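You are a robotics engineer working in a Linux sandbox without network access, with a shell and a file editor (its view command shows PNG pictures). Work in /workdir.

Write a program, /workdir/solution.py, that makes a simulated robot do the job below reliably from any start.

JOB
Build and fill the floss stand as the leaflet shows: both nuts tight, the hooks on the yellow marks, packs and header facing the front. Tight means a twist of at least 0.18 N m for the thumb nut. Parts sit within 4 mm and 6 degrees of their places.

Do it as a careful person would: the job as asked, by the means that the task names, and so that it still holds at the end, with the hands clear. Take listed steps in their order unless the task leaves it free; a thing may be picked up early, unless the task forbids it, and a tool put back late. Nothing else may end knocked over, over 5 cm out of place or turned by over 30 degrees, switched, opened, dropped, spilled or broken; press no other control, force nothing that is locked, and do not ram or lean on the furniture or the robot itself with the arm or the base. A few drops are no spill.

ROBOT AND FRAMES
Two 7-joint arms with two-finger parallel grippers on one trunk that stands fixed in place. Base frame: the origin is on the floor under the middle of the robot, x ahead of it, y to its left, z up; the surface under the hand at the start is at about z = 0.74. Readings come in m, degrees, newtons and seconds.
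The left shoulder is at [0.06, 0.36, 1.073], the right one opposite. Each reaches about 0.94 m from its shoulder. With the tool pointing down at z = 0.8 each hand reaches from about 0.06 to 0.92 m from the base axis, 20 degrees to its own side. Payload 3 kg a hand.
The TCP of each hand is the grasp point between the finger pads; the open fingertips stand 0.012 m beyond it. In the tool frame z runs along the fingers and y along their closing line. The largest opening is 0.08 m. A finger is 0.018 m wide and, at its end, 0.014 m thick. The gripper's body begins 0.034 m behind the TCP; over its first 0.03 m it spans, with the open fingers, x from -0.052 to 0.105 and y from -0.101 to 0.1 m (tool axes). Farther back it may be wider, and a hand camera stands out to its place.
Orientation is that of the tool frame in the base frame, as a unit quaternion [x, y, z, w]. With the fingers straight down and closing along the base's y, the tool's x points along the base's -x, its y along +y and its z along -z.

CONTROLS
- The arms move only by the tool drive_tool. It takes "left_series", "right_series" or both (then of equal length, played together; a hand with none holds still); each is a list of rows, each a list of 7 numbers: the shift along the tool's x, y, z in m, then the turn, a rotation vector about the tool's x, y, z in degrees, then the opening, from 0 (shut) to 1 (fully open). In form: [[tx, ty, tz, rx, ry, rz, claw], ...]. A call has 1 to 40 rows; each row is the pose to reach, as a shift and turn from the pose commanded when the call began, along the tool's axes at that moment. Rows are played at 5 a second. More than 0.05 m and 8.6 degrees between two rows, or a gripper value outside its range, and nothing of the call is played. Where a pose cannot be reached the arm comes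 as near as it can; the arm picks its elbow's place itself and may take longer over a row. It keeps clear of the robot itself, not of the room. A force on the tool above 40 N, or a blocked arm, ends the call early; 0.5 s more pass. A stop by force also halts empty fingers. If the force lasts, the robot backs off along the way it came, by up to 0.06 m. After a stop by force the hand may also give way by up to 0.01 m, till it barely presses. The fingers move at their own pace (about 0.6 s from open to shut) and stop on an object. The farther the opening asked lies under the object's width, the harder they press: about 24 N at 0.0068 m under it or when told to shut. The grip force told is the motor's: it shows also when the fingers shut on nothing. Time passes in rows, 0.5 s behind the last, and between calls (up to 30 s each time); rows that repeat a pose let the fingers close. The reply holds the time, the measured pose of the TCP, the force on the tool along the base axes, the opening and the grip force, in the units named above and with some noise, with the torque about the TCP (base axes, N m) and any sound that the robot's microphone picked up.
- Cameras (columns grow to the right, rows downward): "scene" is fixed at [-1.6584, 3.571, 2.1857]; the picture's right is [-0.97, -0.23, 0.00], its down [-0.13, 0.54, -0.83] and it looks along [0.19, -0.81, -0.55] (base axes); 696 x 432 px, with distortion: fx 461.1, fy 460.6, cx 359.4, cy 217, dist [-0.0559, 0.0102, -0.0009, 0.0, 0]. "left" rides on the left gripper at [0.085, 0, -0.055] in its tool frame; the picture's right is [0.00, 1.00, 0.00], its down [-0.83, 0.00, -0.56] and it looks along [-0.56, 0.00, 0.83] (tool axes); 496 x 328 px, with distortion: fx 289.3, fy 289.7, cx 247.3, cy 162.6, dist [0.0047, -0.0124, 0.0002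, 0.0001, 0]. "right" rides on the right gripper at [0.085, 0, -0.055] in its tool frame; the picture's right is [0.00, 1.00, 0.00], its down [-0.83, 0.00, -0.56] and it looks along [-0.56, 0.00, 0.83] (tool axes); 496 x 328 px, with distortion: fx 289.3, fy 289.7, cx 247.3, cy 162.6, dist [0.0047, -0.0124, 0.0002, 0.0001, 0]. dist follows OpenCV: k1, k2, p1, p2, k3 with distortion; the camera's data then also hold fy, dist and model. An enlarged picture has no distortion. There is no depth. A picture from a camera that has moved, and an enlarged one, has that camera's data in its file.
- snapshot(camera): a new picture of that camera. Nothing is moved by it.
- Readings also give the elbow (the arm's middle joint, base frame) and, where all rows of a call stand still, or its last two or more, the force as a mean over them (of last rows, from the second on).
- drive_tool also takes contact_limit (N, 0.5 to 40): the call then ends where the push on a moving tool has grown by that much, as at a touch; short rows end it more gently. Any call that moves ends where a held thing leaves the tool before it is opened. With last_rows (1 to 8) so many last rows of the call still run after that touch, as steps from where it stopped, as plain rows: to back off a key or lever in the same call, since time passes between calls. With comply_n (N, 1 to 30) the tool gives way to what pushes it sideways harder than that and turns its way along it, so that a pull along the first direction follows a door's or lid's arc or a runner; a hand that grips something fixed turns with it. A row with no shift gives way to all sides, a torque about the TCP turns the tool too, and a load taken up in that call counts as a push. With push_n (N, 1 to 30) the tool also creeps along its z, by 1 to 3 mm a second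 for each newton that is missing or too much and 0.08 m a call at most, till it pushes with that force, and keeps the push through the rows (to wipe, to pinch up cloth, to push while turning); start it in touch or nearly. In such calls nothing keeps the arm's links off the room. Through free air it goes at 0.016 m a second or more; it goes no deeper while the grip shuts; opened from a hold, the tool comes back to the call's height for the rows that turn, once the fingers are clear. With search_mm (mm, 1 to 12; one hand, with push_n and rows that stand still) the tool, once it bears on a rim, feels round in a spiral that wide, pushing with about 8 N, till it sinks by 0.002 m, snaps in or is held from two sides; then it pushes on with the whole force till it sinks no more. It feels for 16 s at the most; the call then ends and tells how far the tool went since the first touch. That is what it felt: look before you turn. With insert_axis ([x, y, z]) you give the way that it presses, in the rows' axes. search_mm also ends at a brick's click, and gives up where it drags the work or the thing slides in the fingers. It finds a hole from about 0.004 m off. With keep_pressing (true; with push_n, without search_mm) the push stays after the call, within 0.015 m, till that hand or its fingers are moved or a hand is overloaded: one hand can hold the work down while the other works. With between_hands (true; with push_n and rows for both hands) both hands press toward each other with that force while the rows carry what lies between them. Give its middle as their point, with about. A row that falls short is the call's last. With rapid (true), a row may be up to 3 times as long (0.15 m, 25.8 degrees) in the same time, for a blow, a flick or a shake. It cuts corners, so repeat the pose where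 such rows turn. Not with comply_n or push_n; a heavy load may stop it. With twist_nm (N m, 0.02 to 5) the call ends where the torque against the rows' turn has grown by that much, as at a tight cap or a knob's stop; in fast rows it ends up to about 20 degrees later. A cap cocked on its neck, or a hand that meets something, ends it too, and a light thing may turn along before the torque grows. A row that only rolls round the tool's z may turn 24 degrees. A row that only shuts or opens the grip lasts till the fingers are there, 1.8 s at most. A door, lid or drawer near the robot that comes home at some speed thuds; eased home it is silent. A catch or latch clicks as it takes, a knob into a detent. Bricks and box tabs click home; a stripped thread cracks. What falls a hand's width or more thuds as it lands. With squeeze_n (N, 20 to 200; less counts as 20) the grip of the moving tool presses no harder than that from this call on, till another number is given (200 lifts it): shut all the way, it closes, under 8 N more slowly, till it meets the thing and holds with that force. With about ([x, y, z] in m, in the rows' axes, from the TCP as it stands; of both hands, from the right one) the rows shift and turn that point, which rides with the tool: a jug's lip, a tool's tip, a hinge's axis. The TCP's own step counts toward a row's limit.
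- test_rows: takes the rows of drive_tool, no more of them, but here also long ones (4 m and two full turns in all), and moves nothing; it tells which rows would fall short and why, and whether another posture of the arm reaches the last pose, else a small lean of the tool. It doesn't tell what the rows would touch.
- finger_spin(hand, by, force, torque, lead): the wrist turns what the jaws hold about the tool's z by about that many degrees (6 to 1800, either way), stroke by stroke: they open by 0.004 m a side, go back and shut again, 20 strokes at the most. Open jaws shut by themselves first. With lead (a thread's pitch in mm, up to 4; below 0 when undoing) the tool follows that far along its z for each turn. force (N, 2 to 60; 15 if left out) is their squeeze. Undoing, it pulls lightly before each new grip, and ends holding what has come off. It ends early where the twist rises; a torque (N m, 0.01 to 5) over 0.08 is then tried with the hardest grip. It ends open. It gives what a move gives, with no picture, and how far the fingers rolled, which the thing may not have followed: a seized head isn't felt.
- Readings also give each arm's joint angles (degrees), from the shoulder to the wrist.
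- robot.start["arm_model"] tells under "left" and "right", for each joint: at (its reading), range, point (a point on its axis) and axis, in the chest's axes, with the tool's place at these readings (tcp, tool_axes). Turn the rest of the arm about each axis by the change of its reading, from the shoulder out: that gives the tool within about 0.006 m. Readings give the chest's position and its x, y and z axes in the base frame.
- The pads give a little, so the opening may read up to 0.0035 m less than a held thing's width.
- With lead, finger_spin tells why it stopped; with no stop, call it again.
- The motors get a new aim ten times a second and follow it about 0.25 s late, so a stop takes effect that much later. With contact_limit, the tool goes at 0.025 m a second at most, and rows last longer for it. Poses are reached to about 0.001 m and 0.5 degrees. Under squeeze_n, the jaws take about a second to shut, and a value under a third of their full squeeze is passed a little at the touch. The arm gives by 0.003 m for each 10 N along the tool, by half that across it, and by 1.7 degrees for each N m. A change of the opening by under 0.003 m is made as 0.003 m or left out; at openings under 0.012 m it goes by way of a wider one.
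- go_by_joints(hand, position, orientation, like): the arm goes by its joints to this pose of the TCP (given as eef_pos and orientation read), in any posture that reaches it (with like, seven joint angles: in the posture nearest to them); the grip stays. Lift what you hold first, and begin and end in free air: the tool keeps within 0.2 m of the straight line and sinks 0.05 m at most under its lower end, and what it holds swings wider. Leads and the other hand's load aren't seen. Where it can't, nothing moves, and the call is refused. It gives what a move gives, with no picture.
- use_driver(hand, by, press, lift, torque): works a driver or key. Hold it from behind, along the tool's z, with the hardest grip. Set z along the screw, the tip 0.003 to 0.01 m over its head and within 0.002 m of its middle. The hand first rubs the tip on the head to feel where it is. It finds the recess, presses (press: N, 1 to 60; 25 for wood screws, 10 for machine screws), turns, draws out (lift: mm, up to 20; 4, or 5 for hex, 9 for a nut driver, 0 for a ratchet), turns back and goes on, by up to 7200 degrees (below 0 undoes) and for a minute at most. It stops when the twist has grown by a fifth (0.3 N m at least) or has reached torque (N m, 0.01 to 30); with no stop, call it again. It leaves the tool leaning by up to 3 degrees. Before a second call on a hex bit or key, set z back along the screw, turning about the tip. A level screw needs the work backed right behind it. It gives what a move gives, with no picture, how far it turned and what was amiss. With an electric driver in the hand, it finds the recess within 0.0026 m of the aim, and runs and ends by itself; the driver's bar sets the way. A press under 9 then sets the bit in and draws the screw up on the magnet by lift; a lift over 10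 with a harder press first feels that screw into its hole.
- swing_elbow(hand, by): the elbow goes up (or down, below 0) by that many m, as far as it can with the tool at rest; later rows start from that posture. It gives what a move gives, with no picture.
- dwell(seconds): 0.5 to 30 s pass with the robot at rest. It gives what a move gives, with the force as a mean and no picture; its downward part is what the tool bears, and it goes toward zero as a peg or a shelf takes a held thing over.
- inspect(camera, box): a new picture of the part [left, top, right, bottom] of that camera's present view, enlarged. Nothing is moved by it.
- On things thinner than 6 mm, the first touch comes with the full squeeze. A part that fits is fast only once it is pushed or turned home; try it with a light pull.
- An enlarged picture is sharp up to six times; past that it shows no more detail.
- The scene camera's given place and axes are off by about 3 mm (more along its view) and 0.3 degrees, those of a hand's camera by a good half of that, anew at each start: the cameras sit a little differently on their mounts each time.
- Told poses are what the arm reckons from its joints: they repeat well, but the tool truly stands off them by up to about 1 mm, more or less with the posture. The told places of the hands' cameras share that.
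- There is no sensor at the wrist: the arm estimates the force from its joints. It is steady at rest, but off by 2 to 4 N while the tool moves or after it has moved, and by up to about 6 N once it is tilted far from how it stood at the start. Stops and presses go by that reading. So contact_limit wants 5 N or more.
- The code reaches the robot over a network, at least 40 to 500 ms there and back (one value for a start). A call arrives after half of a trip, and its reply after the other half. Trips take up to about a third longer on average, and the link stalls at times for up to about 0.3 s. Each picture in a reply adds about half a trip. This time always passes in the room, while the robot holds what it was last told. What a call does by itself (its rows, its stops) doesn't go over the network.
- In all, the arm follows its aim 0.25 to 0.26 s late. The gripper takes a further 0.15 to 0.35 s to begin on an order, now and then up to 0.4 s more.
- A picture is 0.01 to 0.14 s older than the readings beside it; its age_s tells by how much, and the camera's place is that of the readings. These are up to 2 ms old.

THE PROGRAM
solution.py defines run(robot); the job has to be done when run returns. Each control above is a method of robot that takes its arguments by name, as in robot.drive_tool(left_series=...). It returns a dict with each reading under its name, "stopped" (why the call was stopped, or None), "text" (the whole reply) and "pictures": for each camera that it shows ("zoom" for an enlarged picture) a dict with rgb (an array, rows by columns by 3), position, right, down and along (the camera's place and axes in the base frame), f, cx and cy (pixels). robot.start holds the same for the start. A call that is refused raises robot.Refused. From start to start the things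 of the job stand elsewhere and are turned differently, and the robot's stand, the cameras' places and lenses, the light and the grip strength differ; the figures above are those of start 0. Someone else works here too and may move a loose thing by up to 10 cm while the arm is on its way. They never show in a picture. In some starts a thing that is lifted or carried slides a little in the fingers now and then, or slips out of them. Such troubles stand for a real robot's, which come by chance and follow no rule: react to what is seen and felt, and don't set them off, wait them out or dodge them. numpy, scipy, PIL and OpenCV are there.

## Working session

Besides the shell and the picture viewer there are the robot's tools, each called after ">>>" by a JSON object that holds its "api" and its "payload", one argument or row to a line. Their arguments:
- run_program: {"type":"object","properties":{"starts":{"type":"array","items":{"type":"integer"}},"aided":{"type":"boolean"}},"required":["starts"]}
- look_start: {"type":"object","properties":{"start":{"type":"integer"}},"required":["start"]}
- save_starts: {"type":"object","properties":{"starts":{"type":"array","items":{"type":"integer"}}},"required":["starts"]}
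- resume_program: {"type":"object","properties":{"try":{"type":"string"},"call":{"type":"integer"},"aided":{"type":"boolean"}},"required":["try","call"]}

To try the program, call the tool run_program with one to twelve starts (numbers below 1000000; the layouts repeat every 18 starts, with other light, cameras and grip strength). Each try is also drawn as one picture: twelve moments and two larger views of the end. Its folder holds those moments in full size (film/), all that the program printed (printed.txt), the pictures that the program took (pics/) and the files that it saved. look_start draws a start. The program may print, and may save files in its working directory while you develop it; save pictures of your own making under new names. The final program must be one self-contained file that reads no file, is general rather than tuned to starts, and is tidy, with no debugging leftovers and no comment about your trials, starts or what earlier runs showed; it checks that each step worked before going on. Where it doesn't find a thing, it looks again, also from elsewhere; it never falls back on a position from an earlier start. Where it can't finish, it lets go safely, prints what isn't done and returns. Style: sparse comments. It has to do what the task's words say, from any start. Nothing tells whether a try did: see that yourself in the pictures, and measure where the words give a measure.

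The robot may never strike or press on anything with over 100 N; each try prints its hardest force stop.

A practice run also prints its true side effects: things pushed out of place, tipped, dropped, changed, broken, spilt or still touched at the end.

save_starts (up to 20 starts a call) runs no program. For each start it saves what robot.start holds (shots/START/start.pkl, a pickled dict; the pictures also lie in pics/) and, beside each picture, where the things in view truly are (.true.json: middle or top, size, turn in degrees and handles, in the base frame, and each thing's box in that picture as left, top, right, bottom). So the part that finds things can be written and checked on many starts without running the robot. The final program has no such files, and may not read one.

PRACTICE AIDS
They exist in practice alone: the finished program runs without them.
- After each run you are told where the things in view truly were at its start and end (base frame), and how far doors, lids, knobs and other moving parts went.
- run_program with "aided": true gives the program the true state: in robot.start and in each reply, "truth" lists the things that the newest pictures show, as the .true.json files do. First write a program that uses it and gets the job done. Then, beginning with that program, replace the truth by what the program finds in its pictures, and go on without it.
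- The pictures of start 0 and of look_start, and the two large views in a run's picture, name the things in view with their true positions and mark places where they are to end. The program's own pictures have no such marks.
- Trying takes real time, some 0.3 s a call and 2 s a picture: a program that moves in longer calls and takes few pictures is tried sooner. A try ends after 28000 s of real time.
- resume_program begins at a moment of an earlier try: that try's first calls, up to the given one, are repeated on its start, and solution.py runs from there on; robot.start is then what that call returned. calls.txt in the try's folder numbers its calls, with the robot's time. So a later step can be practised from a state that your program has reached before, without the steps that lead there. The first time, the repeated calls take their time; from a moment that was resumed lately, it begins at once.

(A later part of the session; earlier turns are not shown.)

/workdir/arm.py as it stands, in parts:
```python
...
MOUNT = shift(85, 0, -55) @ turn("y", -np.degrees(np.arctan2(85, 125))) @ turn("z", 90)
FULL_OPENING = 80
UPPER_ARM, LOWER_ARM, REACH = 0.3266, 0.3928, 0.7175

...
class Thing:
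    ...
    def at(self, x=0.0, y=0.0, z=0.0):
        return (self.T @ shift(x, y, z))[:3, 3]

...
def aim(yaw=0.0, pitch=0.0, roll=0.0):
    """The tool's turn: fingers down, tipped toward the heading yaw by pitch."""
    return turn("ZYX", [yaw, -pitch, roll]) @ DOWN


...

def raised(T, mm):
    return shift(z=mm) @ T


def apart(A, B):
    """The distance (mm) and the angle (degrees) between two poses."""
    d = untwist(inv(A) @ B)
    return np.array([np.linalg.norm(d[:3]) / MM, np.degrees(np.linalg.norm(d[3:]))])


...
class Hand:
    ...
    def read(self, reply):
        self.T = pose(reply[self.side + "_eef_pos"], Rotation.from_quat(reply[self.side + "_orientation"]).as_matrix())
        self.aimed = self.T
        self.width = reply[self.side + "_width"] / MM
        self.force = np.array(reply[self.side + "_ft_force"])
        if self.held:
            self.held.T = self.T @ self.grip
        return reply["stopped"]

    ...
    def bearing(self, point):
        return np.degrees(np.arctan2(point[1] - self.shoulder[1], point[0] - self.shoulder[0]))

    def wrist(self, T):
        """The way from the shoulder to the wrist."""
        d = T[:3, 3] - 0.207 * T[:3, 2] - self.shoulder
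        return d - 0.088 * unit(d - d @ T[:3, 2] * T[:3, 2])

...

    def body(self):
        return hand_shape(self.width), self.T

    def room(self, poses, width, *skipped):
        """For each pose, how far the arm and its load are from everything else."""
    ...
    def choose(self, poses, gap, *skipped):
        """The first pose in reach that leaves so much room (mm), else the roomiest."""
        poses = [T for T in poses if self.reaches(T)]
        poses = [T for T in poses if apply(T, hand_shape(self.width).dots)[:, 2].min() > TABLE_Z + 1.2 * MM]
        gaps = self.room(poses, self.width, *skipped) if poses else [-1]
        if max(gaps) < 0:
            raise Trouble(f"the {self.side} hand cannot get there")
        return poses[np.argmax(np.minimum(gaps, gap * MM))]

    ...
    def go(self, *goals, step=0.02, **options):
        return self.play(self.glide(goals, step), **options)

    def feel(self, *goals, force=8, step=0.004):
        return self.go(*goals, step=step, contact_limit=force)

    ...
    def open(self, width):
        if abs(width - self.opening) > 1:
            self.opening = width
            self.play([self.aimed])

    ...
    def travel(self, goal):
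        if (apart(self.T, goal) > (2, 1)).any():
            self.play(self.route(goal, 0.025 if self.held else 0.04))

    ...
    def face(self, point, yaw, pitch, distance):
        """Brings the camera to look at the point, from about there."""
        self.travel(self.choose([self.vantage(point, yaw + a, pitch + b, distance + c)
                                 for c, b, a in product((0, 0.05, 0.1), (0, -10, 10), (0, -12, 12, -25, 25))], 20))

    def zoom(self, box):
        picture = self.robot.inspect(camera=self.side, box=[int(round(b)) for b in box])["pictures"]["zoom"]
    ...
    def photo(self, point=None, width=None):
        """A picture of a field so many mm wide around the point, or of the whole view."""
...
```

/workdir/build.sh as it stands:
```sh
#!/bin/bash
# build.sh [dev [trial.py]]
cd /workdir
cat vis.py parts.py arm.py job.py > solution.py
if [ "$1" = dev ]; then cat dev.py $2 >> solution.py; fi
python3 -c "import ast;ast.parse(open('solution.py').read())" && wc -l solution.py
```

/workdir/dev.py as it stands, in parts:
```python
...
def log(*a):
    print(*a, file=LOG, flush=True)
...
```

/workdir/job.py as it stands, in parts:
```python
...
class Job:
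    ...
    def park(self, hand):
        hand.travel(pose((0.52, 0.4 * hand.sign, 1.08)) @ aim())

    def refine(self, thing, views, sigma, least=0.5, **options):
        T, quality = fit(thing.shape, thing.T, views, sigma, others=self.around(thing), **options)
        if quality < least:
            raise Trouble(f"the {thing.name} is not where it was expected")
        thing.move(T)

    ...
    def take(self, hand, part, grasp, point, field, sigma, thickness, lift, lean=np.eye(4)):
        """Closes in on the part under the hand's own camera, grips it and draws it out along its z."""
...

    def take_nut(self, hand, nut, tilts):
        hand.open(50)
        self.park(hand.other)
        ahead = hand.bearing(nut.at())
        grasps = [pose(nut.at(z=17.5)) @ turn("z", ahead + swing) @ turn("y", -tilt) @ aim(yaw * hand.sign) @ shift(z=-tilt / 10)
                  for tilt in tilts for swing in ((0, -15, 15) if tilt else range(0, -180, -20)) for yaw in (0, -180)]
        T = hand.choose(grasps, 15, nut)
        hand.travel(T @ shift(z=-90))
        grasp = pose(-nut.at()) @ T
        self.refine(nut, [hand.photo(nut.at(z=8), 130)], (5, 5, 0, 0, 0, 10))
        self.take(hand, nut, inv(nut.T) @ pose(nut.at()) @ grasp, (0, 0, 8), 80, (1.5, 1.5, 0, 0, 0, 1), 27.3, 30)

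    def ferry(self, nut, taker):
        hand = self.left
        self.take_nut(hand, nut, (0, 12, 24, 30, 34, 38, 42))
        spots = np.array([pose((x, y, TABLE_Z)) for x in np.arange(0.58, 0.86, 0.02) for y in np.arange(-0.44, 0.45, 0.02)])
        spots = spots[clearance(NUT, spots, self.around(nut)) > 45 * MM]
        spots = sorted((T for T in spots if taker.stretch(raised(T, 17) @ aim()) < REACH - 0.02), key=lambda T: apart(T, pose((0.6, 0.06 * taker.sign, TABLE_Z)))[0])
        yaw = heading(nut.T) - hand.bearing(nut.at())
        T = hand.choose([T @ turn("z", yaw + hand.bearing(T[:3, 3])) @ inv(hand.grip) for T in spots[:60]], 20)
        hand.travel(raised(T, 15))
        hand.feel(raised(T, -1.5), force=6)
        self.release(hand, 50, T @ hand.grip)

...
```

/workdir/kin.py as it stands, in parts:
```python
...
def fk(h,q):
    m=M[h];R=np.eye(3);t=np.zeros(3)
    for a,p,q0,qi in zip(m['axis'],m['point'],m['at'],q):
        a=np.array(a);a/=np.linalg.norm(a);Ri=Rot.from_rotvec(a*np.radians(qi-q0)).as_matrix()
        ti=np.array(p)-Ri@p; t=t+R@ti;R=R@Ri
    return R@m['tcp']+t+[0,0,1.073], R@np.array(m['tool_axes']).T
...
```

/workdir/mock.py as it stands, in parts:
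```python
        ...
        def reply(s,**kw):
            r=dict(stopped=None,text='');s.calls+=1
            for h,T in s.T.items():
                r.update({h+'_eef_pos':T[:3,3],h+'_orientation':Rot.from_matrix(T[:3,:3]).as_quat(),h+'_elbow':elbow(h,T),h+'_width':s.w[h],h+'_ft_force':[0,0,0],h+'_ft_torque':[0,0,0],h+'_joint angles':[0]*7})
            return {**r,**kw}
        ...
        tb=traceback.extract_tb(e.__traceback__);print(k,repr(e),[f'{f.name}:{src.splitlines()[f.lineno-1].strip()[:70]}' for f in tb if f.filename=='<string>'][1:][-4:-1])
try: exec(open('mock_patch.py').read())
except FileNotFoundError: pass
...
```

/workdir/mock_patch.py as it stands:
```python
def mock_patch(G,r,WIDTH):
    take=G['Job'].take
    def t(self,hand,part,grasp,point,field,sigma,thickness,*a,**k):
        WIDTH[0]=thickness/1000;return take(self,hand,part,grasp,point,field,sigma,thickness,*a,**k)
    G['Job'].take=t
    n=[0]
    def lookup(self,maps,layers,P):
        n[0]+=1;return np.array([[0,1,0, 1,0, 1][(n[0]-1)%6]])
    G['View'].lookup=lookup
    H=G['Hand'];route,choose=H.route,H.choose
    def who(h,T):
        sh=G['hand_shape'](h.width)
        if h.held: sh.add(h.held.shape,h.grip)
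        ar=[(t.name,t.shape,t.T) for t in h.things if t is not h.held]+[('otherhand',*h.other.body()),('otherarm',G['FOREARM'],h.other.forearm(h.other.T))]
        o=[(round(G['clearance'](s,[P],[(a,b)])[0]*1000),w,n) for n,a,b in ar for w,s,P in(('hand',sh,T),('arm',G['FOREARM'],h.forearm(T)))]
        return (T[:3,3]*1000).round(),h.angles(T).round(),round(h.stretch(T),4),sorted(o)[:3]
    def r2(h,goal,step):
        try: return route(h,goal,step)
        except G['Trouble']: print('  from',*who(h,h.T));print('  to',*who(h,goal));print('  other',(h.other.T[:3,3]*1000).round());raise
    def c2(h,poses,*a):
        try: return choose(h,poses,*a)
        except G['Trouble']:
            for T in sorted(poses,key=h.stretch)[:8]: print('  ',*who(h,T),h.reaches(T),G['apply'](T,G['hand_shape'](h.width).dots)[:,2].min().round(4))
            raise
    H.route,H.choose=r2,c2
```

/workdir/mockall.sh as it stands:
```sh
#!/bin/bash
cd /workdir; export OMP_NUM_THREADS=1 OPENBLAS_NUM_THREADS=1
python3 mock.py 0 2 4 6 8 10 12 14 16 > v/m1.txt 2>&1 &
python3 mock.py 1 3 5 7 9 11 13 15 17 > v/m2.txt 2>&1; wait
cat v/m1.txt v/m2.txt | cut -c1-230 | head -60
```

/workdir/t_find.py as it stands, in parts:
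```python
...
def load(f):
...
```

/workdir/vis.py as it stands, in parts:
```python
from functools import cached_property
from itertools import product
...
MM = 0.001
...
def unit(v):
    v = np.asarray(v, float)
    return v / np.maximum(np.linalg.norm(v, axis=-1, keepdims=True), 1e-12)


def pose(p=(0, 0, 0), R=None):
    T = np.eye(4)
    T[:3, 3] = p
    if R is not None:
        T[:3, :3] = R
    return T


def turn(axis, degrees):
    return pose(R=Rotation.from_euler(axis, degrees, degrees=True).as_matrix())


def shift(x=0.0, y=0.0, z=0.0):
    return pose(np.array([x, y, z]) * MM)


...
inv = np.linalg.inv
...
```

```bash
cd /workdir && cat runs/019_start2/log.txt | cut -c1-250; cat runs/019_start2/calls.txt | tail -18 | tr '\n' ';'
```

```text
#1 dr r3  831.2 -325.7 909.4 F=0 -0 3 w=2.5 j=147 -70 -117 61 -45 73 -71 sw=-61 
#2 sw r0 by=0.4 831.5 -325.6 909.4 F=-1 -1 2 w=2.5 j=163 -55 -153 63 -8 64 -85 sw=-23 
   NOTE right hand out of reach, approached as far as the arm can: row 1
#3 sw l0 by=0.4 520.3 400.0 1079.5 F=-0 1 1 w=20.0 j=-23 -16 17 134 5 61 -9 sw=-5 
   NOTE left hand out of reach, approached as far as the arm can: row 1
#4 dr l11  699.7 299.5 1098.6 F=-1 2 0 w=20.0 j=-14 17 23 93 -7 71 10 sw=8 
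#5 sw l0 by=0.4 699.5 299.8 1099.0 F=-1 2 0 w=20.0 j=-14 17 23 93 -7 71 10 sw=8 
   NOTE left hand out of reach, approached as far as the arm can: row 1
#6 dr l14  700.5 299.7 1100.3 F=-1 3 -1 w=20.0 j=-30 18 33 96 16 69 -94 sw=9 
#7 sw l0 by=0.4 700.5 299.7 1100.3 F=-1 3 -1 w=20.0 j=-30 18 33 96 16 69 -94 sw=9 
   NOTE left hand out of reach, approached as far as the arm can: row 1
#8 dr l12  598.9 100.5 1100.5 F=0 4 -1 w=20.0 j=-20 -4 43 127 48 34 -73 sw=-4 
#9 sw l0 by=0.4 599.1 100.6 1100.3 F=0 4 -0 w=20.0 j=-20 -4 43 127 48 34 -73 sw=-4 
   NOTE left hand out of reach, approached as far as the arm can: row 1
#10 dr l18  600.4 450.9 1099.3 F=0 0 2 w=20.0 j=-51 -2 41 116 1 66 -10 sw=-1 
#11 sw l0 by=0.4 599.8 449.8 1099.3 F=0 0 2 w=20.0 j=-51 -2 41 116 1 65 -10 sw=-1 
   NOTE left hand out of reach, approached as far as the arm can: row 1
#12 dw r0 seco=0.5 832.0 -326.0 909.6 F=0 0 3 w=2.5 j=163 -55 -153 63 -8 65 -85 sw=-23 
#13 go l0 posi=[0.5998, 0.4498, 1.0993] orie=[0.0, 0.9999990000015, 0.0009999990000015002, 0.0009999990000015002] like=[-9, 10, 0, 110, 0, 60, -9] 599.9 449.9 1100.2 F=1 1 1 w=20.0 j=-31 -1 22 116 0 66 -10 sw=-1 
2.2999999999999545
#14 dr l14  699.6 299.6 1099.7 F=1 2 -0 w=20.0 j=-26 17 28 96 18 69 -95 sw=7 
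#15 dr l14  599.9 449.8 1099.6 F=0 -0 -0 w=20.0 j=-28 -2 18 116 0 65 -10 sw=-0 
#16 dr l18  599.6 99.8 1100.1 F=1 5 0 w=20.0 j=-4 -4 27 127 47 33 -72 sw=-3 
#17 dr l18  599.3 450.4 1099.6 F=0 -1 -1 w=20.0 j=-26 -1 17 116 1 65 -10 sw=-1 
cpu 0.09487773100000002
346 973.9 s snapshot;347 975.6 s drive_tool;348 977.4 s swing_elbow;349 979.0 s swing_elbow;350 982.1 s drive_tool;351 983.2 s swing_elbow;352 986.9 s drive_tool;353 988.0 s swing_elbow;354 991.5 s drive_tool;355 992.6 s swing_elbow;356 997.1 s drive_tool;357 998.2 s swing_elbow;358 999.5 s dwell;359 1001.8 s go_by_joints;360 1005.5 s drive_tool;361 1009.1 s drive_tool;362 1013.6 s drive_tool;363 1018.0 s drive_tool;
```

```bash
cd /workdir && python3 - <<'E'
s=open('arm.py').read()
a=s.index('    def wrist(self, T):')
b=s.index('    def body(self):')
s=s[:a]+'''    def posture(self, T):
        """With the elbow up: the joint angles, the wrist's distance from the shoulder and the forearm's pose."""
        z = T[:3, 2]
        hub = T[:3, 3] - 0.207 * z - self.shoulder
        out = unit(hub - hub @ z * z)
        for _ in range(5):
            wrist = hub - 0.088 * out
            length = np.linalg.norm(wrist)
            slope = np.arccos(wrist[2] / length)
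            upper, lower = (np.arccos(np.clip((a * a + length ** 2 - b * b) / (2 * a * length), -1, 1))
                            for a, b in ((UPPER_ARM, LOWER_ARM), (LOWER_ARM, UPPER_ARM)))
            ahead = unit(wrist * [1, 1, 0])
            link, axis = (ahead * np.sin(a) + UP * np.cos(a) for a in (slope + lower, slope + lower + 0.211))
            across = axis - axis @ z * z
            out = unit(out + unit(across) * np.copysign(min(1, 4 * np.linalg.norm(across)), across @ out))
        hinge = cross(out, z)
        joints = np.r_[np.degrees([-self.sign * np.arctan2(ahead[1], ahead[0]), slope - upper - 0.255, 0, upper + lower + 0.466]),
                       angle(cross(UP, ahead), hinge, -self.sign * axis), angle(axis, z, hinge),
                       (angle(out, -T[:3, 0], -self.sign * z) + 225) % 360 - 225]
        up = unit(cross(-link, hinge))
        up *= np.copysign(1, up[2])
        return joints, length, pose(self.shoulder + wrist, np.c_[-link, cross(link, up), up])

    def stretch(self, T):
        return self.posture(T)[1]

    def forearm(self, T):
        return self.posture(T)[2]

    def reaches(self, T, spare=0.003):
        joints, length, _ = self.posture(T)
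        return length < REACH - spare and joints[3] < 165 and abs(joints[4]) < 150 and -25 < joints[5] < 170 and -195 < joints[6] < 105

    def straighten(self):
        """Brings the elbow back up where it has wandered off to the side."""
        if abs(self.joints[2]) > 15:
            with suppress(self.robot.Refused):
                self.read(self.robot.go_by_joints(hand=self.side, position=self.T[:3, 3].tolist(), like=self.posture(self.T)[0].tolist(),
                                                  orientation=Rotation.from_matrix(self.T[:3, :3]).as_quat().tolist()))

'''+s[b:]
s=s.replace('''        self.force = np.array(reply[self.side + "_ft_force"])
''','''        self.force = np.array(reply[self.side + "_ft_force"])
        self.joints = reply[self.side + "_joint angles"]
''')
s=s.replace('''def raised(T, mm):''','''def cross(a, b):
    return np.array([a[1] * b[2] - a[2] * b[1], a[2] * b[0] - a[0] * b[2], a[0] * b[1] - a[1] * b[0]])


def angle(a, b, axis):
    return np.degrees(np.arctan2(cross(a, b) @ axis, a @ b))


def raised(T, mm):''')
s=s.replace("FULL_OPENING = 80\n","UP = np.array([0.0, 0.0, 1.0])\nFULL_OPENING = 80\n")
s=s.replace('''(0, -12, 12, -25, 25))], 20))
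''','''(0, -12, 12, -25, 25))], 20))
        self.straighten()
''')
open('arm.py','w').write(s)
s=open('vis.py').read()
s=s.replace("from functools import","from contextlib import suppress\nfrom functools import")
open('vis.py','w').write(s)
E
cat > t_ik.py <<'E'
import pickle,time
exec(''.join(open(f).read() for f in('vis.py','parts.py','arm.py')))
import kin
np.set_printoptions(precision=1,suppress=True,linewidth=200)
class R: start=pickle.load(open('shots/0/start.pkl','rb'))
rng=np.random.default_rng(0)
for side in('left','right'):
    h=Hand(R,side,[]);E=[]
    for i in range(400):
        T=pose((rng.uniform(.55,.9),h.sign*rng.uniform(-.1,.45),rng.uniform(.76,1.1)))@aim(rng.uniform(-180,180),rng.uniform(-10,70),rng.uniform(-10,10))
        j,L,F=h.posture(T)
        if not h.reaches(T): continue
        p,Rm=kin.fk(side,j);E.append((*apart(pose(p,Rm),T),j[4],j[5]))
    E=np.array(E);print(side,len(E),np.percentile(E[:,0],[50,90,100]),np.percentile(E[:,1],[50,90,100]));print(E[np.argsort(-E[:,0])[:6]])
t=time.time();[h.posture(T) for _ in range(1000)];print(time.time()-t)
E
python3 t_ik.py
```

```text
left 197 [0.5 1.5 4.7] [0.1 0.4 3.8]
[[  4.7   2.7 -52.7 -19.1]
 [  4.2   2.6 -77.4 -19.1]
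 [  3.9   3.8 -85.3 -24.3]
 [  3.3   1.7 -67.1 -17.5]
 [  2.7   0.5 107.2  48.2]
 [  2.5   0.5  84.6  59.1]]
right 214 [ 0.5  1.5 10.3] [0.1 0.4 4.7]
[[ 10.3   4.7 111.1 -16.8]
 [  3.9   0.8 126.4  61. ]
 [  3.5   0.7 117.4  56.3]
 [  2.5   0.5 107.7  43.9]
 [  2.5   1.   17.6  -5.1]
 [  2.4   0.6  78.6  68.1]]
0.2473611831665039
```

```bash
cd /workdir && python3 - <<'E'
s=open('job.py').read()
a=s.index('    def take_nut(self')
b=s.index('    def ferry(self')
s=s[:a]+'''    def take_nut(self, hand, nut, tilts):
        hand.open(50)
        self.park(hand.other)
        ahead = hand.bearing(nut.at())
        hand.face(nut.at(), ahead, 10, 0.25)
        self.refine(nut, [hand.photo(nut.at(z=8), 160)], (5, 5, 0, 0, 0, 10))
        grasps = [pose(nut.at(z=17.5)) @ turn("z", ahead + swing) @ turn("y", -tilt) @ aim(yaw * hand.sign) @ shift(z=-tilt / 7)
                  for tilt in tilts for swing in ((0, -8, 8, -16, 16) if tilt else range(0, -180, -20)) for yaw in (0, -180)]
        grasp = inv(nut.T) @ hand.choose(grasps, 15, nut)
        self.take(hand, nut, grasp, (0, 0, 8), 80, (2, 2, 0, 0, 0, 1), 27.3, 30)

'''+s[b:]
s=s.replace("(0, 12, 24, 30, 34, 38, 42)","(0, 12, 20, *range(26, 44, 2))")
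s=s.replace('''        hand.travel(pose((0.52, 0.4 * hand.sign, 1.08)) @ aim())
''','''        hand.travel(pose((0.68, 0.46 * hand.sign, 1.1)) @ aim())
        hand.straighten()
''')
open('job.py','w').write(s)
s=open('arm.py').read()
s=s.replace("if max(gaps) < 0:","if max(gaps) < -2 * MM:")
open('arm.py','w').write(s)
s=open('mock_patch.py').read()
s=s.replace("    H=G['Hand'];route,choose=H.route,H.choose\n","""    H=G['Hand'];route,choose=H.route,H.choose
    import os
""")
s=s.replace("        try: return choose(h,poses,*a)\n","""        try:
            T=choose(h,poses,*a)
            if h.room([T],h.width,*a[1:])[0]<0.006: print('  tight',h.room([T],h.width,*a[1:]).round(4),*who(h,T))
            return T
""")
open('mock_patch.py','w').write(s)
E
./build.sh dev; ./mockall.sh
```

```text
1040 solution.py
0 ok 205 73 39
2 ok 215 75 41
4 ok 203 73 35
6 ok 205 73 34
8 ok 215 75 37
10 ok 214 75 38
12 ok 216 75 36
14 ok 203 73 33
16 ok 214 75 38
  tight [0.0013] [935. 316. 762.] [-175.  -34.    0.] 0.714 [(1, 'hand', 'post block'), (11, 'hand', 'nut'), (25, 'arm', 'hook')]
1 ok 215 75 36
3 ok 216 75 36
5 ok 203 73 36
7 ok 215 75 39
9 ok 216 75 35
11 ok 215 75 39
13 ok 214 75 39
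15 ok 205 73 33
17 ok 215 75 36
```

>>> {"api": "run_program", "payload": {
  "starts": [1,3,4,5,7,8],
  "aided": true
}}

```text
start 1: the program ran to its end; ended at 197 s after 114 calls; force stops 0; side effects: none; picture: runs/020_start1/film.png
truly, at the start (base frame, m): stand post middle [0.833, 0.29, 0.831], turned -78.0 degrees; stand post middle [0.847, 0.225, 0.831], turned -78.0 degrees; cross bar middle [0.582, -0.051, 0.759], turned -88.0 degrees; display hook middle [0.648, 0.394, 0.78], turned -88.0 degrees; display hook middle [0.65, 0.332, 0.78], turned -88.0 degrees; display hook middle [0.653, 0.27, 0.78], turned -88.0 degrees; mint floss pack middle [0.724, -0.321, 0.8], turned -87.0 degrees; waxed floss pack middle [0.729, -0.401, 0.8], turned -87.0 degrees; berry floss pack middle [0.72, -0.241, 0.8], turned -87.0 degrees; header card middle [0.867, -0.192, 0.784], turned -83.0 degrees; thumb nut middle [0.938, 0.316, 0.748], turned -64.0 degrees; thumb nut middle [0.823, 0.41, 0.748], turned -91.0 degrees; hook holder middle [0.677, 0.333, 0.76], turned -88.0 degrees; pack holder middle [0.732, -0.321, 0.75], turned -87.0 degrees; post block middle [0.84, 0.257, 0.758], turned -78.0 degrees; stand base middle [0.725, 0.0, 0.764], turned -90.0 degrees
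truly, at the end (base frame, m): stand post middle [0.765, 0.125, 0.833], turned 180.0 degrees; stand post middle [0.765, -0.125, 0.833], turned 180.0 degrees; cross bar middle [0.765, 0.0, 0.907], turned -90.0 degrees; display hook middle [0.648, 0.394, 0.78], turned -88.0 degrees; display hook middle [0.65, 0.332, 0.78], turned -88.0 degrees; display hook middle [0.653, 0.27, 0.78], turned -88.0 degrees; mint floss pack middle [0.724, -0.321, 0.8], turned -87.0 degrees; waxed floss pack middle [0.729, -0.401, 0.8], turned -87.0 degrees; berry floss pack middle [0.72, -0.241, 0.8], turned -87.0 degrees; header card middle [0.867, -0.192, 0.784], turned -83.0 degrees; thumb nut middle [0.558, -0.01, 0.748], turned -94.0 degrees; thumb nut middle [0.823, 0.41, 0.748], turned -91.0 degrees; stand base middle [0.725, 0.0, 0.764], turned -90.0 degrees; hook holder middle [0.677, 0.333, 0.76], turned -88.0 degrees; post block middle [0.84, 0.257, 0.758], turned -78.0 degrees; header holder middle [0.867, -0.192, 0.75], turned -83.0 degrees
CRASH Trouble('the nut is not where it was expected') run:job.set_nut(job.left, job.nuts[0], job.posts[1]) > s

start 3: the program ran to its end; ended at 140 s after 75 calls; force stops 0; side effects: hs base is still touched; picture: runs/020_start3/film.png
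truly, at the start (base frame, m): stand post middle [0.817, 0.288, 0.831], turned -88.0 degrees; stand post middle [0.82, 0.222, 0.831], turned -88.0 degrees; cross bar middle [0.623, 0.021, 0.759], turned -86.0 degrees; display hook middle [0.677, 0.345, 0.78], turned -96.0 degrees; display hook middle [0.67, 0.283, 0.78], turned -96.0 degrees; display hook middle [0.663, 0.222, 0.78], turned -96.0 degrees; mint floss pack middle [0.648, -0.319, 0.8], turned -93.0 degrees; waxed floss pack middle [0.644, -0.399, 0.8], turned -93.0 degrees; berry floss pack middle [0.651, -0.239, 0.8], turned -93.0 degrees; header card middle [0.793, -0.331, 0.784], turned -99.0 degrees; thumb nut middle [0.918, 0.376, 0.748], turned -82.0 degrees; thumb nut middle [0.845, 0.403, 0.748], turned -53.0 degrees; hook holder middle [0.696, 0.28, 0.76], turned -96.0 degrees; post block middle [0.819, 0.255, 0.758], turned -88.0 degrees; pack holder middle [0.656, -0.32, 0.75], turned -93.0 degrees; header holder middle [0.793, -0.331, 0.75], turned -99.0 degrees
truly, at the end (base frame, m): stand post middle [0.765, 0.125, 0.834], turned 180.0 degrees; stand post middle [0.765, -0.125, 0.834], turned 180.0 degrees; cross bar middle [0.623, 0.021, 0.759], turned -86.0 degrees; display hook middle [0.677, 0.345, 0.78], turned -96.0 degrees; display hook middle [0.67, 0.283, 0.78], turned -96.0 degrees; display hook middle [0.663, 0.222, 0.78], turned -96.0 degrees; thumb nut middle [0.918, 0.376, 0.748], turned -82.0 degrees; thumb nut middle [0.845, 0.403, 0.748], turned -53.0 degrees; stand base middle [0.725, 0.0, 0.764], turned -90.0 degrees; hook holder middle [0.696, 0.28, 0.76], turned -96.0 degrees; post block middle [0.819, 0.255, 0.758], turned -88.0 degrees; pack holder middle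 [0.656, -0.32, 0.75], turned -93.0 degrees
CRASH Trouble('the fingers met something at the bar') run:job.set_bar() > set_bar:self.take(hand, bar, shift(z

start 4: the program ran to its end; ended at 666 s after 206 calls; force stops 0; side effects: none; picture: runs/020_start4/film.png
truly, at the start (base frame, m): stand post middle [0.835, 0.269, 0.831], turned -112.0 degrees; stand post middle [0.811, 0.208, 0.831], turned -112.0 degrees; cross bar middle [0.59, -0.083, 0.759], turned -86.0 degrees; display hook middle [0.668, 0.359, 0.78], turned -85.0 degrees; display hook middle [0.673, 0.297, 0.78], turned -85.0 degrees; display hook middle [0.678, 0.235, 0.78], turned -85.0 degrees; mint floss pack middle [0.722, -0.303, 0.8], turned -92.0 degrees; waxed floss pack middle [0.719, -0.383, 0.8], turned -92.0 degrees; berry floss pack middle [0.725, -0.223, 0.8], turned -92.0 degrees; header card middle [0.871, -0.277, 0.784], turned -108.0 degrees; thumb nut middle [0.758, 0.431, 0.748], turned -120.0 degrees; thumb nut middle [0.822, 0.351, 0.748], turned -105.0 degrees; hook holder middle [0.699, 0.299, 0.76], turned -85.0 degrees; pack holder middle [0.73, -0.303, 0.75], turned -92.0 degrees; stand base middle [0.725, 0.0, 0.764], turned -90.0 degrees; post block middle [0.823, 0.239, 0.758], turned -112.0 degrees
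truly, at the end (base frame, m): stand post middle [0.765, 0.125, 0.833], turned 180.0 degrees; stand post middle [0.765, -0.125, 0.833], turned 179.0 degrees; cross bar middle [0.765, 0.0, 0.907], turned -90.0 degrees; display hook middle [0.668, 0.359, 0.779], turned -85.0 degrees; display hook middle [0.673, 0.298, 0.779], turned -85.0 degrees; display hook middle [0.727, -0.074, 0.91], turned -90.0 degrees; mint floss pack middle [0.722, -0.303, 0.8], turned -92.0 degrees; waxed floss pack middle [0.719, -0.383, 0.8], turned -92.0 degrees; berry floss pack middle [0.725, -0.223, 0.8], turned -92.0 degrees; header card middle [0.871, -0.277, 0.784], turned -108.0 degrees; thumb nut middle [0.765, -0.125, 0.916], turned 141.0 degrees; thumb nut middle [0.765, 0.125, 0.916], turned -110.0 degrees; hook holder middle [0.7, 0.299, 0.76], turned -85.0 degrees; post block middle [0.823, 0.238, 0.758], turned -112.0 degrees; stand base middle [0.725, 0.0, 0.764], turned -90.0 degrees; pack holder middle [0.73, -0.303, 0.75], turned -92.0 degrees
CRASH Trouble('the left hand was held up: stopped in row 1 (left hand): the held thing left the tool; the comm

start 5: the program ran to its end; ended at 375 s after 128 calls; force stops 0; side effects: none; picture: runs/020_start5/film.png
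truly, at the start (base frame, m): stand post middle [0.837, 0.286, 0.831], turned -101.0 degrees; stand post middle [0.824, 0.221, 0.831], turned -101.0 degrees; cross bar middle [0.612, 0.065, 0.759], turned -95.0 degrees; display hook middle [0.69, 0.332, 0.78], turned -82.0 degrees; display hook middle [0.698, 0.27, 0.78], turned -82.0 degrees; display hook middle [0.706, 0.209, 0.78], turned -82.0 degrees; mint floss pack middle [0.719, -0.348, 0.8], turned -102.0 degrees; waxed floss pack middle [0.702, -0.426, 0.8], turned -102.0 degrees; berry floss pack middle [0.736, -0.27, 0.8], turned -102.0 degrees; header card middle [0.901, -0.251, 0.784], turned -95.0 degrees; thumb nut middle [0.739, 0.417, 0.748], turned -91.0 degrees; thumb nut middle [0.843, 0.38, 0.748], turned -119.0 degrees; pack holder middle [0.727, -0.35, 0.75], turned -102.0 degrees; hook holder middle [0.724, 0.274, 0.76], turned -82.0 degrees; header holder middle [0.901, -0.251, 0.75], turned -95.0 degrees; stand base middle [0.725, 0.0, 0.764], turned -90.0 degrees
truly, at the end (base frame, m): stand post middle [0.765, 0.125, 0.833], turned 179.0 degrees; stand post middle [0.765, -0.126, 0.833], turned 180.0 degrees; cross bar middle [0.765, 0.0, 0.907], turned -90.0 degrees; display hook middle [0.69, 0.332, 0.78], turned -82.0 degrees; display hook middle [0.698, 0.27, 0.78], turned -82.0 degrees; display hook middle [0.706, 0.209, 0.78], turned -82.0 degrees; mint floss pack middle [0.719, -0.348, 0.8], turned -102.0 degrees; waxed floss pack middle [0.702, -0.426, 0.8], turned -102.0 degrees; berry floss pack middle [0.736, -0.27, 0.8], turned -102.0 degrees; header card middle [0.901, -0.251, 0.784], turned -95.0 degrees; thumb nut middle [0.598, 0.373, 0.748], turned -94.0 degrees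; thumb nut middle [0.765, 0.125, 0.916], turned -49.0 degrees; hook holder middle [0.724, 0.274, 0.76], turned -82.0 degrees; post block middle [0.83, 0.253, 0.758], turned -101.0 degrees; stand base middle [0.725, 0.0, 0.764], turned -90.0 degrees; pack holder middle [0.727, -0.35, 0.75], turned -102.0 degrees
CRASH Trouble('the left hand was held up: stopped in row 10 (left hand): the held thing left the tool; the com

start 7: the program ran to its end; ended at 827 s after 263 calls; force stops 0; side effects: hs mint is still touched; picture: runs/020_start7/film.png
truly, at the start (base frame, m): stand post middle [0.812, 0.291, 0.831], turned -54.0 degrees; stand post middle [0.851, 0.237, 0.831], turned -54.0 degrees; cross bar middle [0.61, -0.05, 0.759], turned -91.0 degrees; display hook middle [0.592, 0.35, 0.78], turned -92.0 degrees; display hook middle [0.589, 0.288, 0.78], turned -92.0 degrees; display hook middle [0.587, 0.226, 0.78], turned -92.0 degrees; mint floss pack middle [0.63, -0.338, 0.8], turned -80.0 degrees; waxed floss pack middle [0.644, -0.417, 0.8], turned -80.0 degrees; berry floss pack middle [0.617, -0.259, 0.8], turned -80.0 degrees; header card middle [0.777, -0.302, 0.784], turned -86.0 degrees; thumb nut middle [0.848, 0.422, 0.748], turned -87.0 degrees; thumb nut middle [0.731, 0.4, 0.748], turned -96.0 degrees; pack holder middle [0.638, -0.337, 0.75], turned -80.0 degrees; hook holder middle [0.616, 0.287, 0.76], turned -92.0 degrees; header holder middle [0.777, -0.302, 0.75], turned -86.0 degrees; stand base middle [0.725, 0.0, 0.764], turned -90.0 degrees
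truly, at the end (base frame, m): stand post middle [0.765, 0.125, 0.833], turned 180.0 degrees; stand post middle [0.765, -0.125, 0.833], turned 178.0 degrees; cross bar middle [0.765, 0.0, 0.907], turned -90.0 degrees; display hook middle [0.727, 0.075, 0.91], turned -90.0 degrees; display hook middle [0.727, 0.0, 0.909], turned -90.0 degrees; display hook middle [0.727, -0.076, 0.909], turned -90.0 degrees; mint floss pack middle [0.663, 0.074, 0.852], turned -90.0 degrees; waxed floss pack middle [0.643, -0.417, 0.8], turned -80.0 degrees; berry floss pack middle [0.617, -0.259, 0.8], turned -80.0 degrees; header card middle [0.777, -0.302, 0.784], turned -86.0 degrees; thumb nut middle [0.765, 0.125, 0.916], turned -139.0 degrees; thumb nut middle [0.765, -0.125, 0.916], turned -158.0 degrees; stand base middle [0.725, 0.0, 0.764], turned -90.0 degrees; hook holder middle [0.616, 0.287, 0.76], turned -92.0 degrees; post block middle [0.832, 0.264, 0.758], turned -54.0 degrees; header holder middle [0.777, -0.302, 0.75], turned -86.0 degrees
CRASH Trouble('the hook is not where it was expected') run:job.set_pack(colour, hook) > set_pack:self.present(

start 8: the program ran to its end; ended at 916 s after 300 calls; force stops 0; side effects: hs waxed is still touched; picture: runs/020_start8/film.png
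truly, at the start (base frame, m): stand post middle [0.857, 0.237, 0.831], turned -70.0 degrees; stand post middle [0.88, 0.175, 0.831], turned -70.0 degrees; cross bar middle [0.592, -0.014, 0.759], turned -93.0 degrees; display hook middle [0.64, 0.332, 0.78], turned -93.0 degrees; display hook middle [0.636, 0.27, 0.78], turned -93.0 degrees; display hook middle [0.633, 0.208, 0.78], turned -93.0 degrees; mint floss pack middle [0.632, -0.305, 0.8], turned -112.0 degrees; waxed floss pack middle [0.603, -0.379, 0.8], turned -112.0 degrees; berry floss pack middle [0.662, -0.23, 0.8], turned -112.0 degrees; header card middle [0.83, -0.273, 0.784], turned -85.0 degrees; thumb nut middle [0.775, 0.423, 0.748], turned -75.0 degrees; thumb nut middle [0.88, 0.331, 0.748], turned -114.0 degrees; pack holder middle [0.64, -0.307, 0.75], turned -112.0 degrees; hook holder middle [0.663, 0.269, 0.76], turned -93.0 degrees; stand base middle [0.725, 0.0, 0.764], turned -90.0 degrees; header holder middle [0.83, -0.273, 0.75], turned -85.0 degrees
truly, at the end (base frame, m): stand post middle [0.765, 0.125, 0.833], turned 179.0 degrees; stand post middle [0.765, -0.125, 0.833], turned 179.0 degrees; cross bar middle [0.764, 0.001, 0.907], turned -90.0 degrees; display hook middle [0.726, 0.075, 0.909], turned -90.0 degrees; display hook middle [0.726, 0.001, 0.909], turned -90.0 degrees; display hook middle [0.726, -0.075, 0.909], turned -90.0 degrees; mint floss pack middle [0.72, 0.076, 0.848], turned -90.0 degrees; waxed floss pack middle [0.664, -0.001, 0.85], turned -90.0 degrees; berry floss pack middle [0.66, -0.23, 0.8], turned -111.0 degrees; header card middle [0.83, -0.273, 0.784], turned -85.0 degrees; thumb nut middle [0.765, -0.125, 0.916], turned -134.0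 degrees; thumb nut middle [0.765, 0.125, 0.916], turned -160.0 degrees; stand base middle [0.725, 0.0, 0.764], turned -90.0 degrees; hook holder middle [0.663, 0.269, 0.76], turned -93.0 degrees; pack holder middle [0.64, -0.308, 0.75], turned -111.0 degrees; post block middle [0.869, 0.206, 0.758], turned -70.0 degrees
CRASH Trouble('the hook is not where it was expected') run:job.set_pack(colour, hook) > set_pack:self.present(
```

```bash
cd /workdir; for d in runs/020_*; do echo == $d; grep -B2 CRASH $d/log.txt | cut -c1-260; grep -o "sw=[-0-9]*" $d/log.txt | cut -c4- | sort -n | sed -n '1p;$p' | tr '\n' ' '; grep -c "^#.* go " $d/log.txt; done
```

```text
== runs/020_start1
#113 dr l3  581.4 38.5 807.8 F=-1 0 1 w=49.9 j=31 34 1 113 -0 33 0 sw=0 
   fit36 NUT q=0.05 d=0.1 -1.2 -0.0 r=0.0 0.0 -0.0 at=581.6 37.6 740.0
CRASH Trouble('the nut is not where it was expected') run:job.set_nut(job.left, job.nuts[0], job.posts[1]) > set_nut:self.take_nut(hand, nut, (0,)) > take_nut:self.take(hand, nut, grasp, (0, 0, 8), 80, (2, 2, 0, 0, 0, 1 > take:self.refine(part, [hand.photo(par
-16 72 9
== runs/020_start3
#74 dr r1  624.1 17.0 789.7 F=-0 -1 0 w=45.0 j=25 44 8 99 2 34 -64 sw=-6 
#75 dr r7 cont=10 624.7 20.7 762.2 F=0 -1 2 w=45.1 j=25 48 8 97 1 32 -64 sw=-6 STOP row 7 (right hand): touch
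CRASH Trouble('the fingers met something at the bar') run:job.set_bar() > set_bar:self.take(hand, bar, shift(z=18) @ aim(90, 8), (0, 20, 10),  > take:raise Trouble(f"the fingers met something at the {part.name}
-12 63 7
== runs/020_start4
#205 dr l5  699.2 299.9 833.4 F=2 0 -2 w=0.0 j=-31 40 35 111 -7 30 -83 sw=22 
#206 dr l22  699.0 297.3 834.5 F=1 0 -1 w=0.0 j=-30 40 35 111 -7 30 -83 sw=22 STOP row 1 (left hand): the held thing left the tool; the commanded pose is now the measured one
CRASH Trouble('the left hand was held up: stopped in row 1 (left hand): the held thing left the tool; the commanded pose is now the measured one') run:job.set_hook(hook, y) > set_hook:self.present(hand, raised(goal, 32), [(self.bar, self.bar.at > present:hand.
-13 46 10
== runs/020_start5
#127 dr l4  739.1 417.1 788.2 F=0 -1 -0 w=26.5 j=-14 46 10 94 -11 41 -74 sw=8 
#128 dr l24  596.3 329.8 822.1 F=-0 0 -1 w=0.0 j=-12 24 14 129 -12 28 -71 sw=7 STOP row 10 (left hand): the held thing left the tool; the commanded pose is now the measured one
CRASH Trouble('the left hand was held up: stopped in row 10 (left hand): the held thing left the tool; the commanded pose is now the measured one') run:job.set_nut(job.right, job.nuts[1], job.posts[0]) > set_nut:self.ferry(nut, hand) > ferry:hand.travel(raised
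-13 58 8
== runs/020_start7
#262 dr l13  640.2 270.2 1035.3 F=-0 0 3 w=20.1 j=-2 6 4 121 37 51 -96 sw=-1 
   fit71 HOOK q=0.49 d=3.6 -1.5 -0.3 r=-0.0 0.0 0.0 at=766.4 71.1 907.7
CRASH Trouble('the hook is not where it was expected') run:job.set_pack(colour, hook) > set_pack:self.present(hand, hung(-100, WIRE_TIP[2]), [(hook, hook.at( > present:self.observe(hand, spots, vantages, field) > observe:raise Trouble(f"the {target.name} is no
-13 73 16
== runs/020_start8
#299 dr l12  642.6 197.3 1036.5 F=-1 1 1 w=20.1 j=-3 7 14 120 36 46 -89 sw=0 
   fit80 HOOK q=0.45 d=0.7 -0.6 0.5 r=-0.0 0.0 0.0 at=765.6 -1.0 908.5
CRASH Trouble('the hook is not where it was expected') run:job.set_pack(colour, hook) > set_pack:self.present(hand, hung(-100, WIRE_TIP[2]), [(hook, hook.at( > present:self.observe(hand, spots, vantages, field) > observe:raise Trouble(f"the {target.name} is no
-16 69 15
```

```bash
cd /workdir
cat > trial.py <<'E'

def trial(robot):
    job = Job(robot); L, R = job.left, job.right
    P = pose((0.62, 0, 0.98))
    cases = [("facing crossed", P @ aim(-90, 90), P @ aim(90, 90) @ turn("z", 90), 27, 45),
             ("90 parallel", P @ aim(-90, 45) @ turn("z", 180) @ shift(z=-10), P @ aim(90, 45) @ turn("z", 180) @ shift(z=-14), 21, 20),
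             ("110 parallel", P @ aim(-90, 55) @ shift(z=-10), P @ aim(90, 55) @ shift(z=-14), 21, 20),
             ("110 crossed", P @ aim(-90, 55) @ turn("z", 90) @ shift(z=-10), P @ aim(90, 55) @ shift(z=-25), 5, 20)]
    for name, A, B, wa, wb in cases:
        log("==", name)
        try:
            L.open(wa); R.open(wb)
            L.travel(A); R.travel(B @ shift(z=-90))
            log("model", [(d, round(R.room([B @ shift(z=-d)], wb)[0] * 1000)) for d in (60, 40, 30, 20, 10, 0)])
            rows = [[0, 0, (90 - d) / 1000, 0, 0, 0, wb / 80] for d in (60, 40, 30, 20, 10, 5, 0)]
            robot.test_rows(right_series=rows)
            R.feel(B, force=6)
        except Exception as e:
            log(repr(e))
        robot.snapshot(camera="right")
        R.aimed = R.T
        R.go(B @ shift(z=-120))
        job.park(R)
E
./build.sh dev trial.py
```

```text
1063 solution.py
```

>>> {"api": "run_program", "payload": {
  "starts": [2],
  "aided": true
}}

```text
start 2: the program ran to its end; ended at 103 s after 35 calls; force stops 0; side effects: none; picture: runs/021_start2/film.png
truly, at the start (base frame, m): stand post middle [0.855, 0.286, 0.831], turned -63.0 degrees; stand post middle [0.885, 0.227, 0.831], turned -63.0 degrees; cross bar middle [0.609, -0.001, 0.759], turned -81.0 degrees; display hook middle [0.693, 0.372, 0.78], turned -117.0 degrees; mint floss pack middle [0.612, -0.302, 0.8], turned -88.0 degrees; waxed floss pack middle [0.615, -0.382, 0.8], turned -88.0 degrees; berry floss pack middle [0.61, -0.222, 0.8], turned -88.0 degrees; header card middle [0.831, -0.325, 0.784], turned -92.0 degrees; pack holder middle [0.62, -0.302, 0.75], turned -88.0 degrees; header holder middle [0.831, -0.325, 0.75], turned -92.0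 degrees; stand base middle [0.725, 0.0, 0.764], turned -90.0 degrees
truly, at the end (base frame, m): stand post middle [0.855, 0.286, 0.831], turned -63.0 degrees; stand post middle [0.885, 0.227, 0.831], turned -63.0 degrees; display hook middle [0.693, 0.372, 0.78], turned -117.0 degrees; mint floss pack middle [0.612, -0.302, 0.8], turned -88.0 degrees; waxed floss pack middle [0.615, -0.382, 0.8], turned -88.0 degrees; header card middle [0.831, -0.325, 0.784], turned -92.0 degrees; stand base middle [0.725, 0.0, 0.764], turned -90.0 degrees; hook holder middle [0.689, 0.305, 0.76], turned -117.0 degrees; pack holder middle [0.62, -0.302, 0.75], turned -88.0 degrees; header holder middle [0.831, -0.325, 0.75], turned -92.0 degrees; post block middle [0.87, 0.256, 0.758], turned -63.0 degrees
solution.py:607: UserWarning: Gimbal lock detected. Setting third angle to zero since it is not possible to uniquely determine all angles.
  a, b = (np.r_[T[:3, 3], self.angles(T)] for T in (poses[-1], goal))
```

```bash
cd /workdir && cat runs/021_start2/log.txt | cut -c1-330
```

```text
== facing crossed
#1 dr l1  454.4 731.2 1005.8 F=0 0 0 w=26.6 j=-46 3 3 125 -0 52 -43 sw=0 
#2 dr r1  606.5 -227.6 1003.6 F=0 0 0 w=45.0 j=9 7 5 121 -1 53 14 sw=-1 
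#3 dr l19  618.9 -1.3 981.6 F=0 6 -1 w=26.6 j=-0 32 20 112 97 72 -145 sw=10 
#4 dr r13  620.1 -89.8 979.5 F=2 3 2 w=45.0 j=-8 29 17 116 90 80 -55 sw=-8 
model [(60, 35), (40, 15), (30, 12), (20, 12), (10, 9), (0, 9)]
5 test_rows every row is in reach
#6 dr r23 cont=6 620.0 0.8 980.3 F=0 2 4 w=45.0 j=-2 32 21 112 97 71 -55 sw=-11 
#8 dr r7  619.8 -120.3 980.1 F=1 2 5 w=45.0 j=-11 28 16 117 88 82 -54 sw=-7 
#9 dr r13  680.3 -460.2 1098.9 F=0 0 0 w=45.0 j=-6 13 -4 97 1 70 -10 sw=1 
== 90 parallel
#10 dr l1  619.7 0.2 980.4 F=0 4 -1 w=20.7 j=-0 32 20 112 97 72 -145 sw=10 
#11 dr r1  680.3 -460.4 1099.2 F=1 0 1 w=20.0 j=-6 13 -4 97 1 70 -10 sw=1 
#12 dr l24  619.9 3.8 983.3 F=-1 2 -0 w=20.7 j=100 43 -68 117 60 24 -17 sw=-43 
#13 dr l19  620.1 7.0 986.1 F=1 4 0 w=20.7 j=79 38 -65 110 89 71 65 sw=-35 
#14 dr r15  620.0 -74.1 1054.0 F=0 -1 0 w=20.0 j=12 10 7 115 55 53 75 sw=1 
model [(60, 15), (40, -5), (30, -10), (20, -10), (10, -15), (0, -15)]
15 test_rows every row is in reach
#16 dr r23 cont=6 619.3 -33.2 1013.3 F=-1 -2 2 w=20.0 j=14 16 9 113 58 47 73 sw=0 STOP row 17 (right hand): the force on the tool changed by as much as was asked (hand on the other arm); the commanded pose now lies on the row's line, as far along as the tool got
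#18 dr r5  620.5 -95.1 1074.6 F=2 1 3 w=20.0 j=10 8 6 115 54 57 75 sw=1 
#19 dr r16  681.5 -459.2 1102.1 F=1 -0 0 w=20.0 j=-6 13 -3 97 1 70 -10 sw=1 
== 110 parallel
#20 dr l24  619.8 8.2 984.5 F=-1 4 0 w=20.7 j=82 26 -52 117 74 30 -78 sw=-23 
#21 dr l6  620.1 9.0 986.3 F=0 3 0 w=20.7 j=60 26 -42 112 88 64 -122 sw=-18 
#22 dr r17  619.9 -85.3 1039.5 F=-0 -1 4 w=20.0 j=3 12 13 117 65 56 -116 sw=-1 
model [(60, 46), (40, 27), (30, 18), (20, 12), (10, 3), (0, -7)]
23 test_rows every row is in reach
#24 dr r23 cont=6 620.9 -13.8 990.1 F=2 -4 5 w=20.2 j=8 21 17 113 70 47 -118 sw=-3 
#26 dr r6  619.6 -107.6 1054.8 F=0 -0 2 w=20.0 j=1 10 13 117 65 59 -116 sw=-0 
#27 dr r16  680.5 -458.2 1099.9 F=0 -1 0 w=20.0 j=-7 13 -2 97 0 70 -9 sw=0 
== 110 crossed
#28 dr l1  620.3 9.0 985.6 F=1 4 -0 w=5.4 j=60 26 -42 112 88 64 -122 sw=-18 
#29 dr l19  620.3 8.5 985.3 F=0 5 -1 w=5.4 j=-41 53 74 118 6 22 -171 sw=50 
#30 dr r16  619.2 -93.5 1046.3 F=0 -1 2 w=20.0 j=1 11 14 117 65 58 -116 sw=-1 
model [(60, 43), (40, 28), (30, 21), (20, 15), (10, 6), (0, 1)]
31 test_rows every row is in reach
#32 dr r23 cont=6 619.4 -19.6 993.6 F=0 -2 2 w=20.0 j=6 20 17 113 69 48 -118 sw=-3 
#34 dr r7  619.6 -118.2 1063.8 F=1 1 5 w=20.0 j=-1 9 12 117 64 61 -116 sw=-0 
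#35 dr r16  677.6 -460.3 1100.6 F=0 0 1 w=20.0 j=-9 12 -0 98 -0 69 -9 sw=0 
cpu 1.1888542930000001
```

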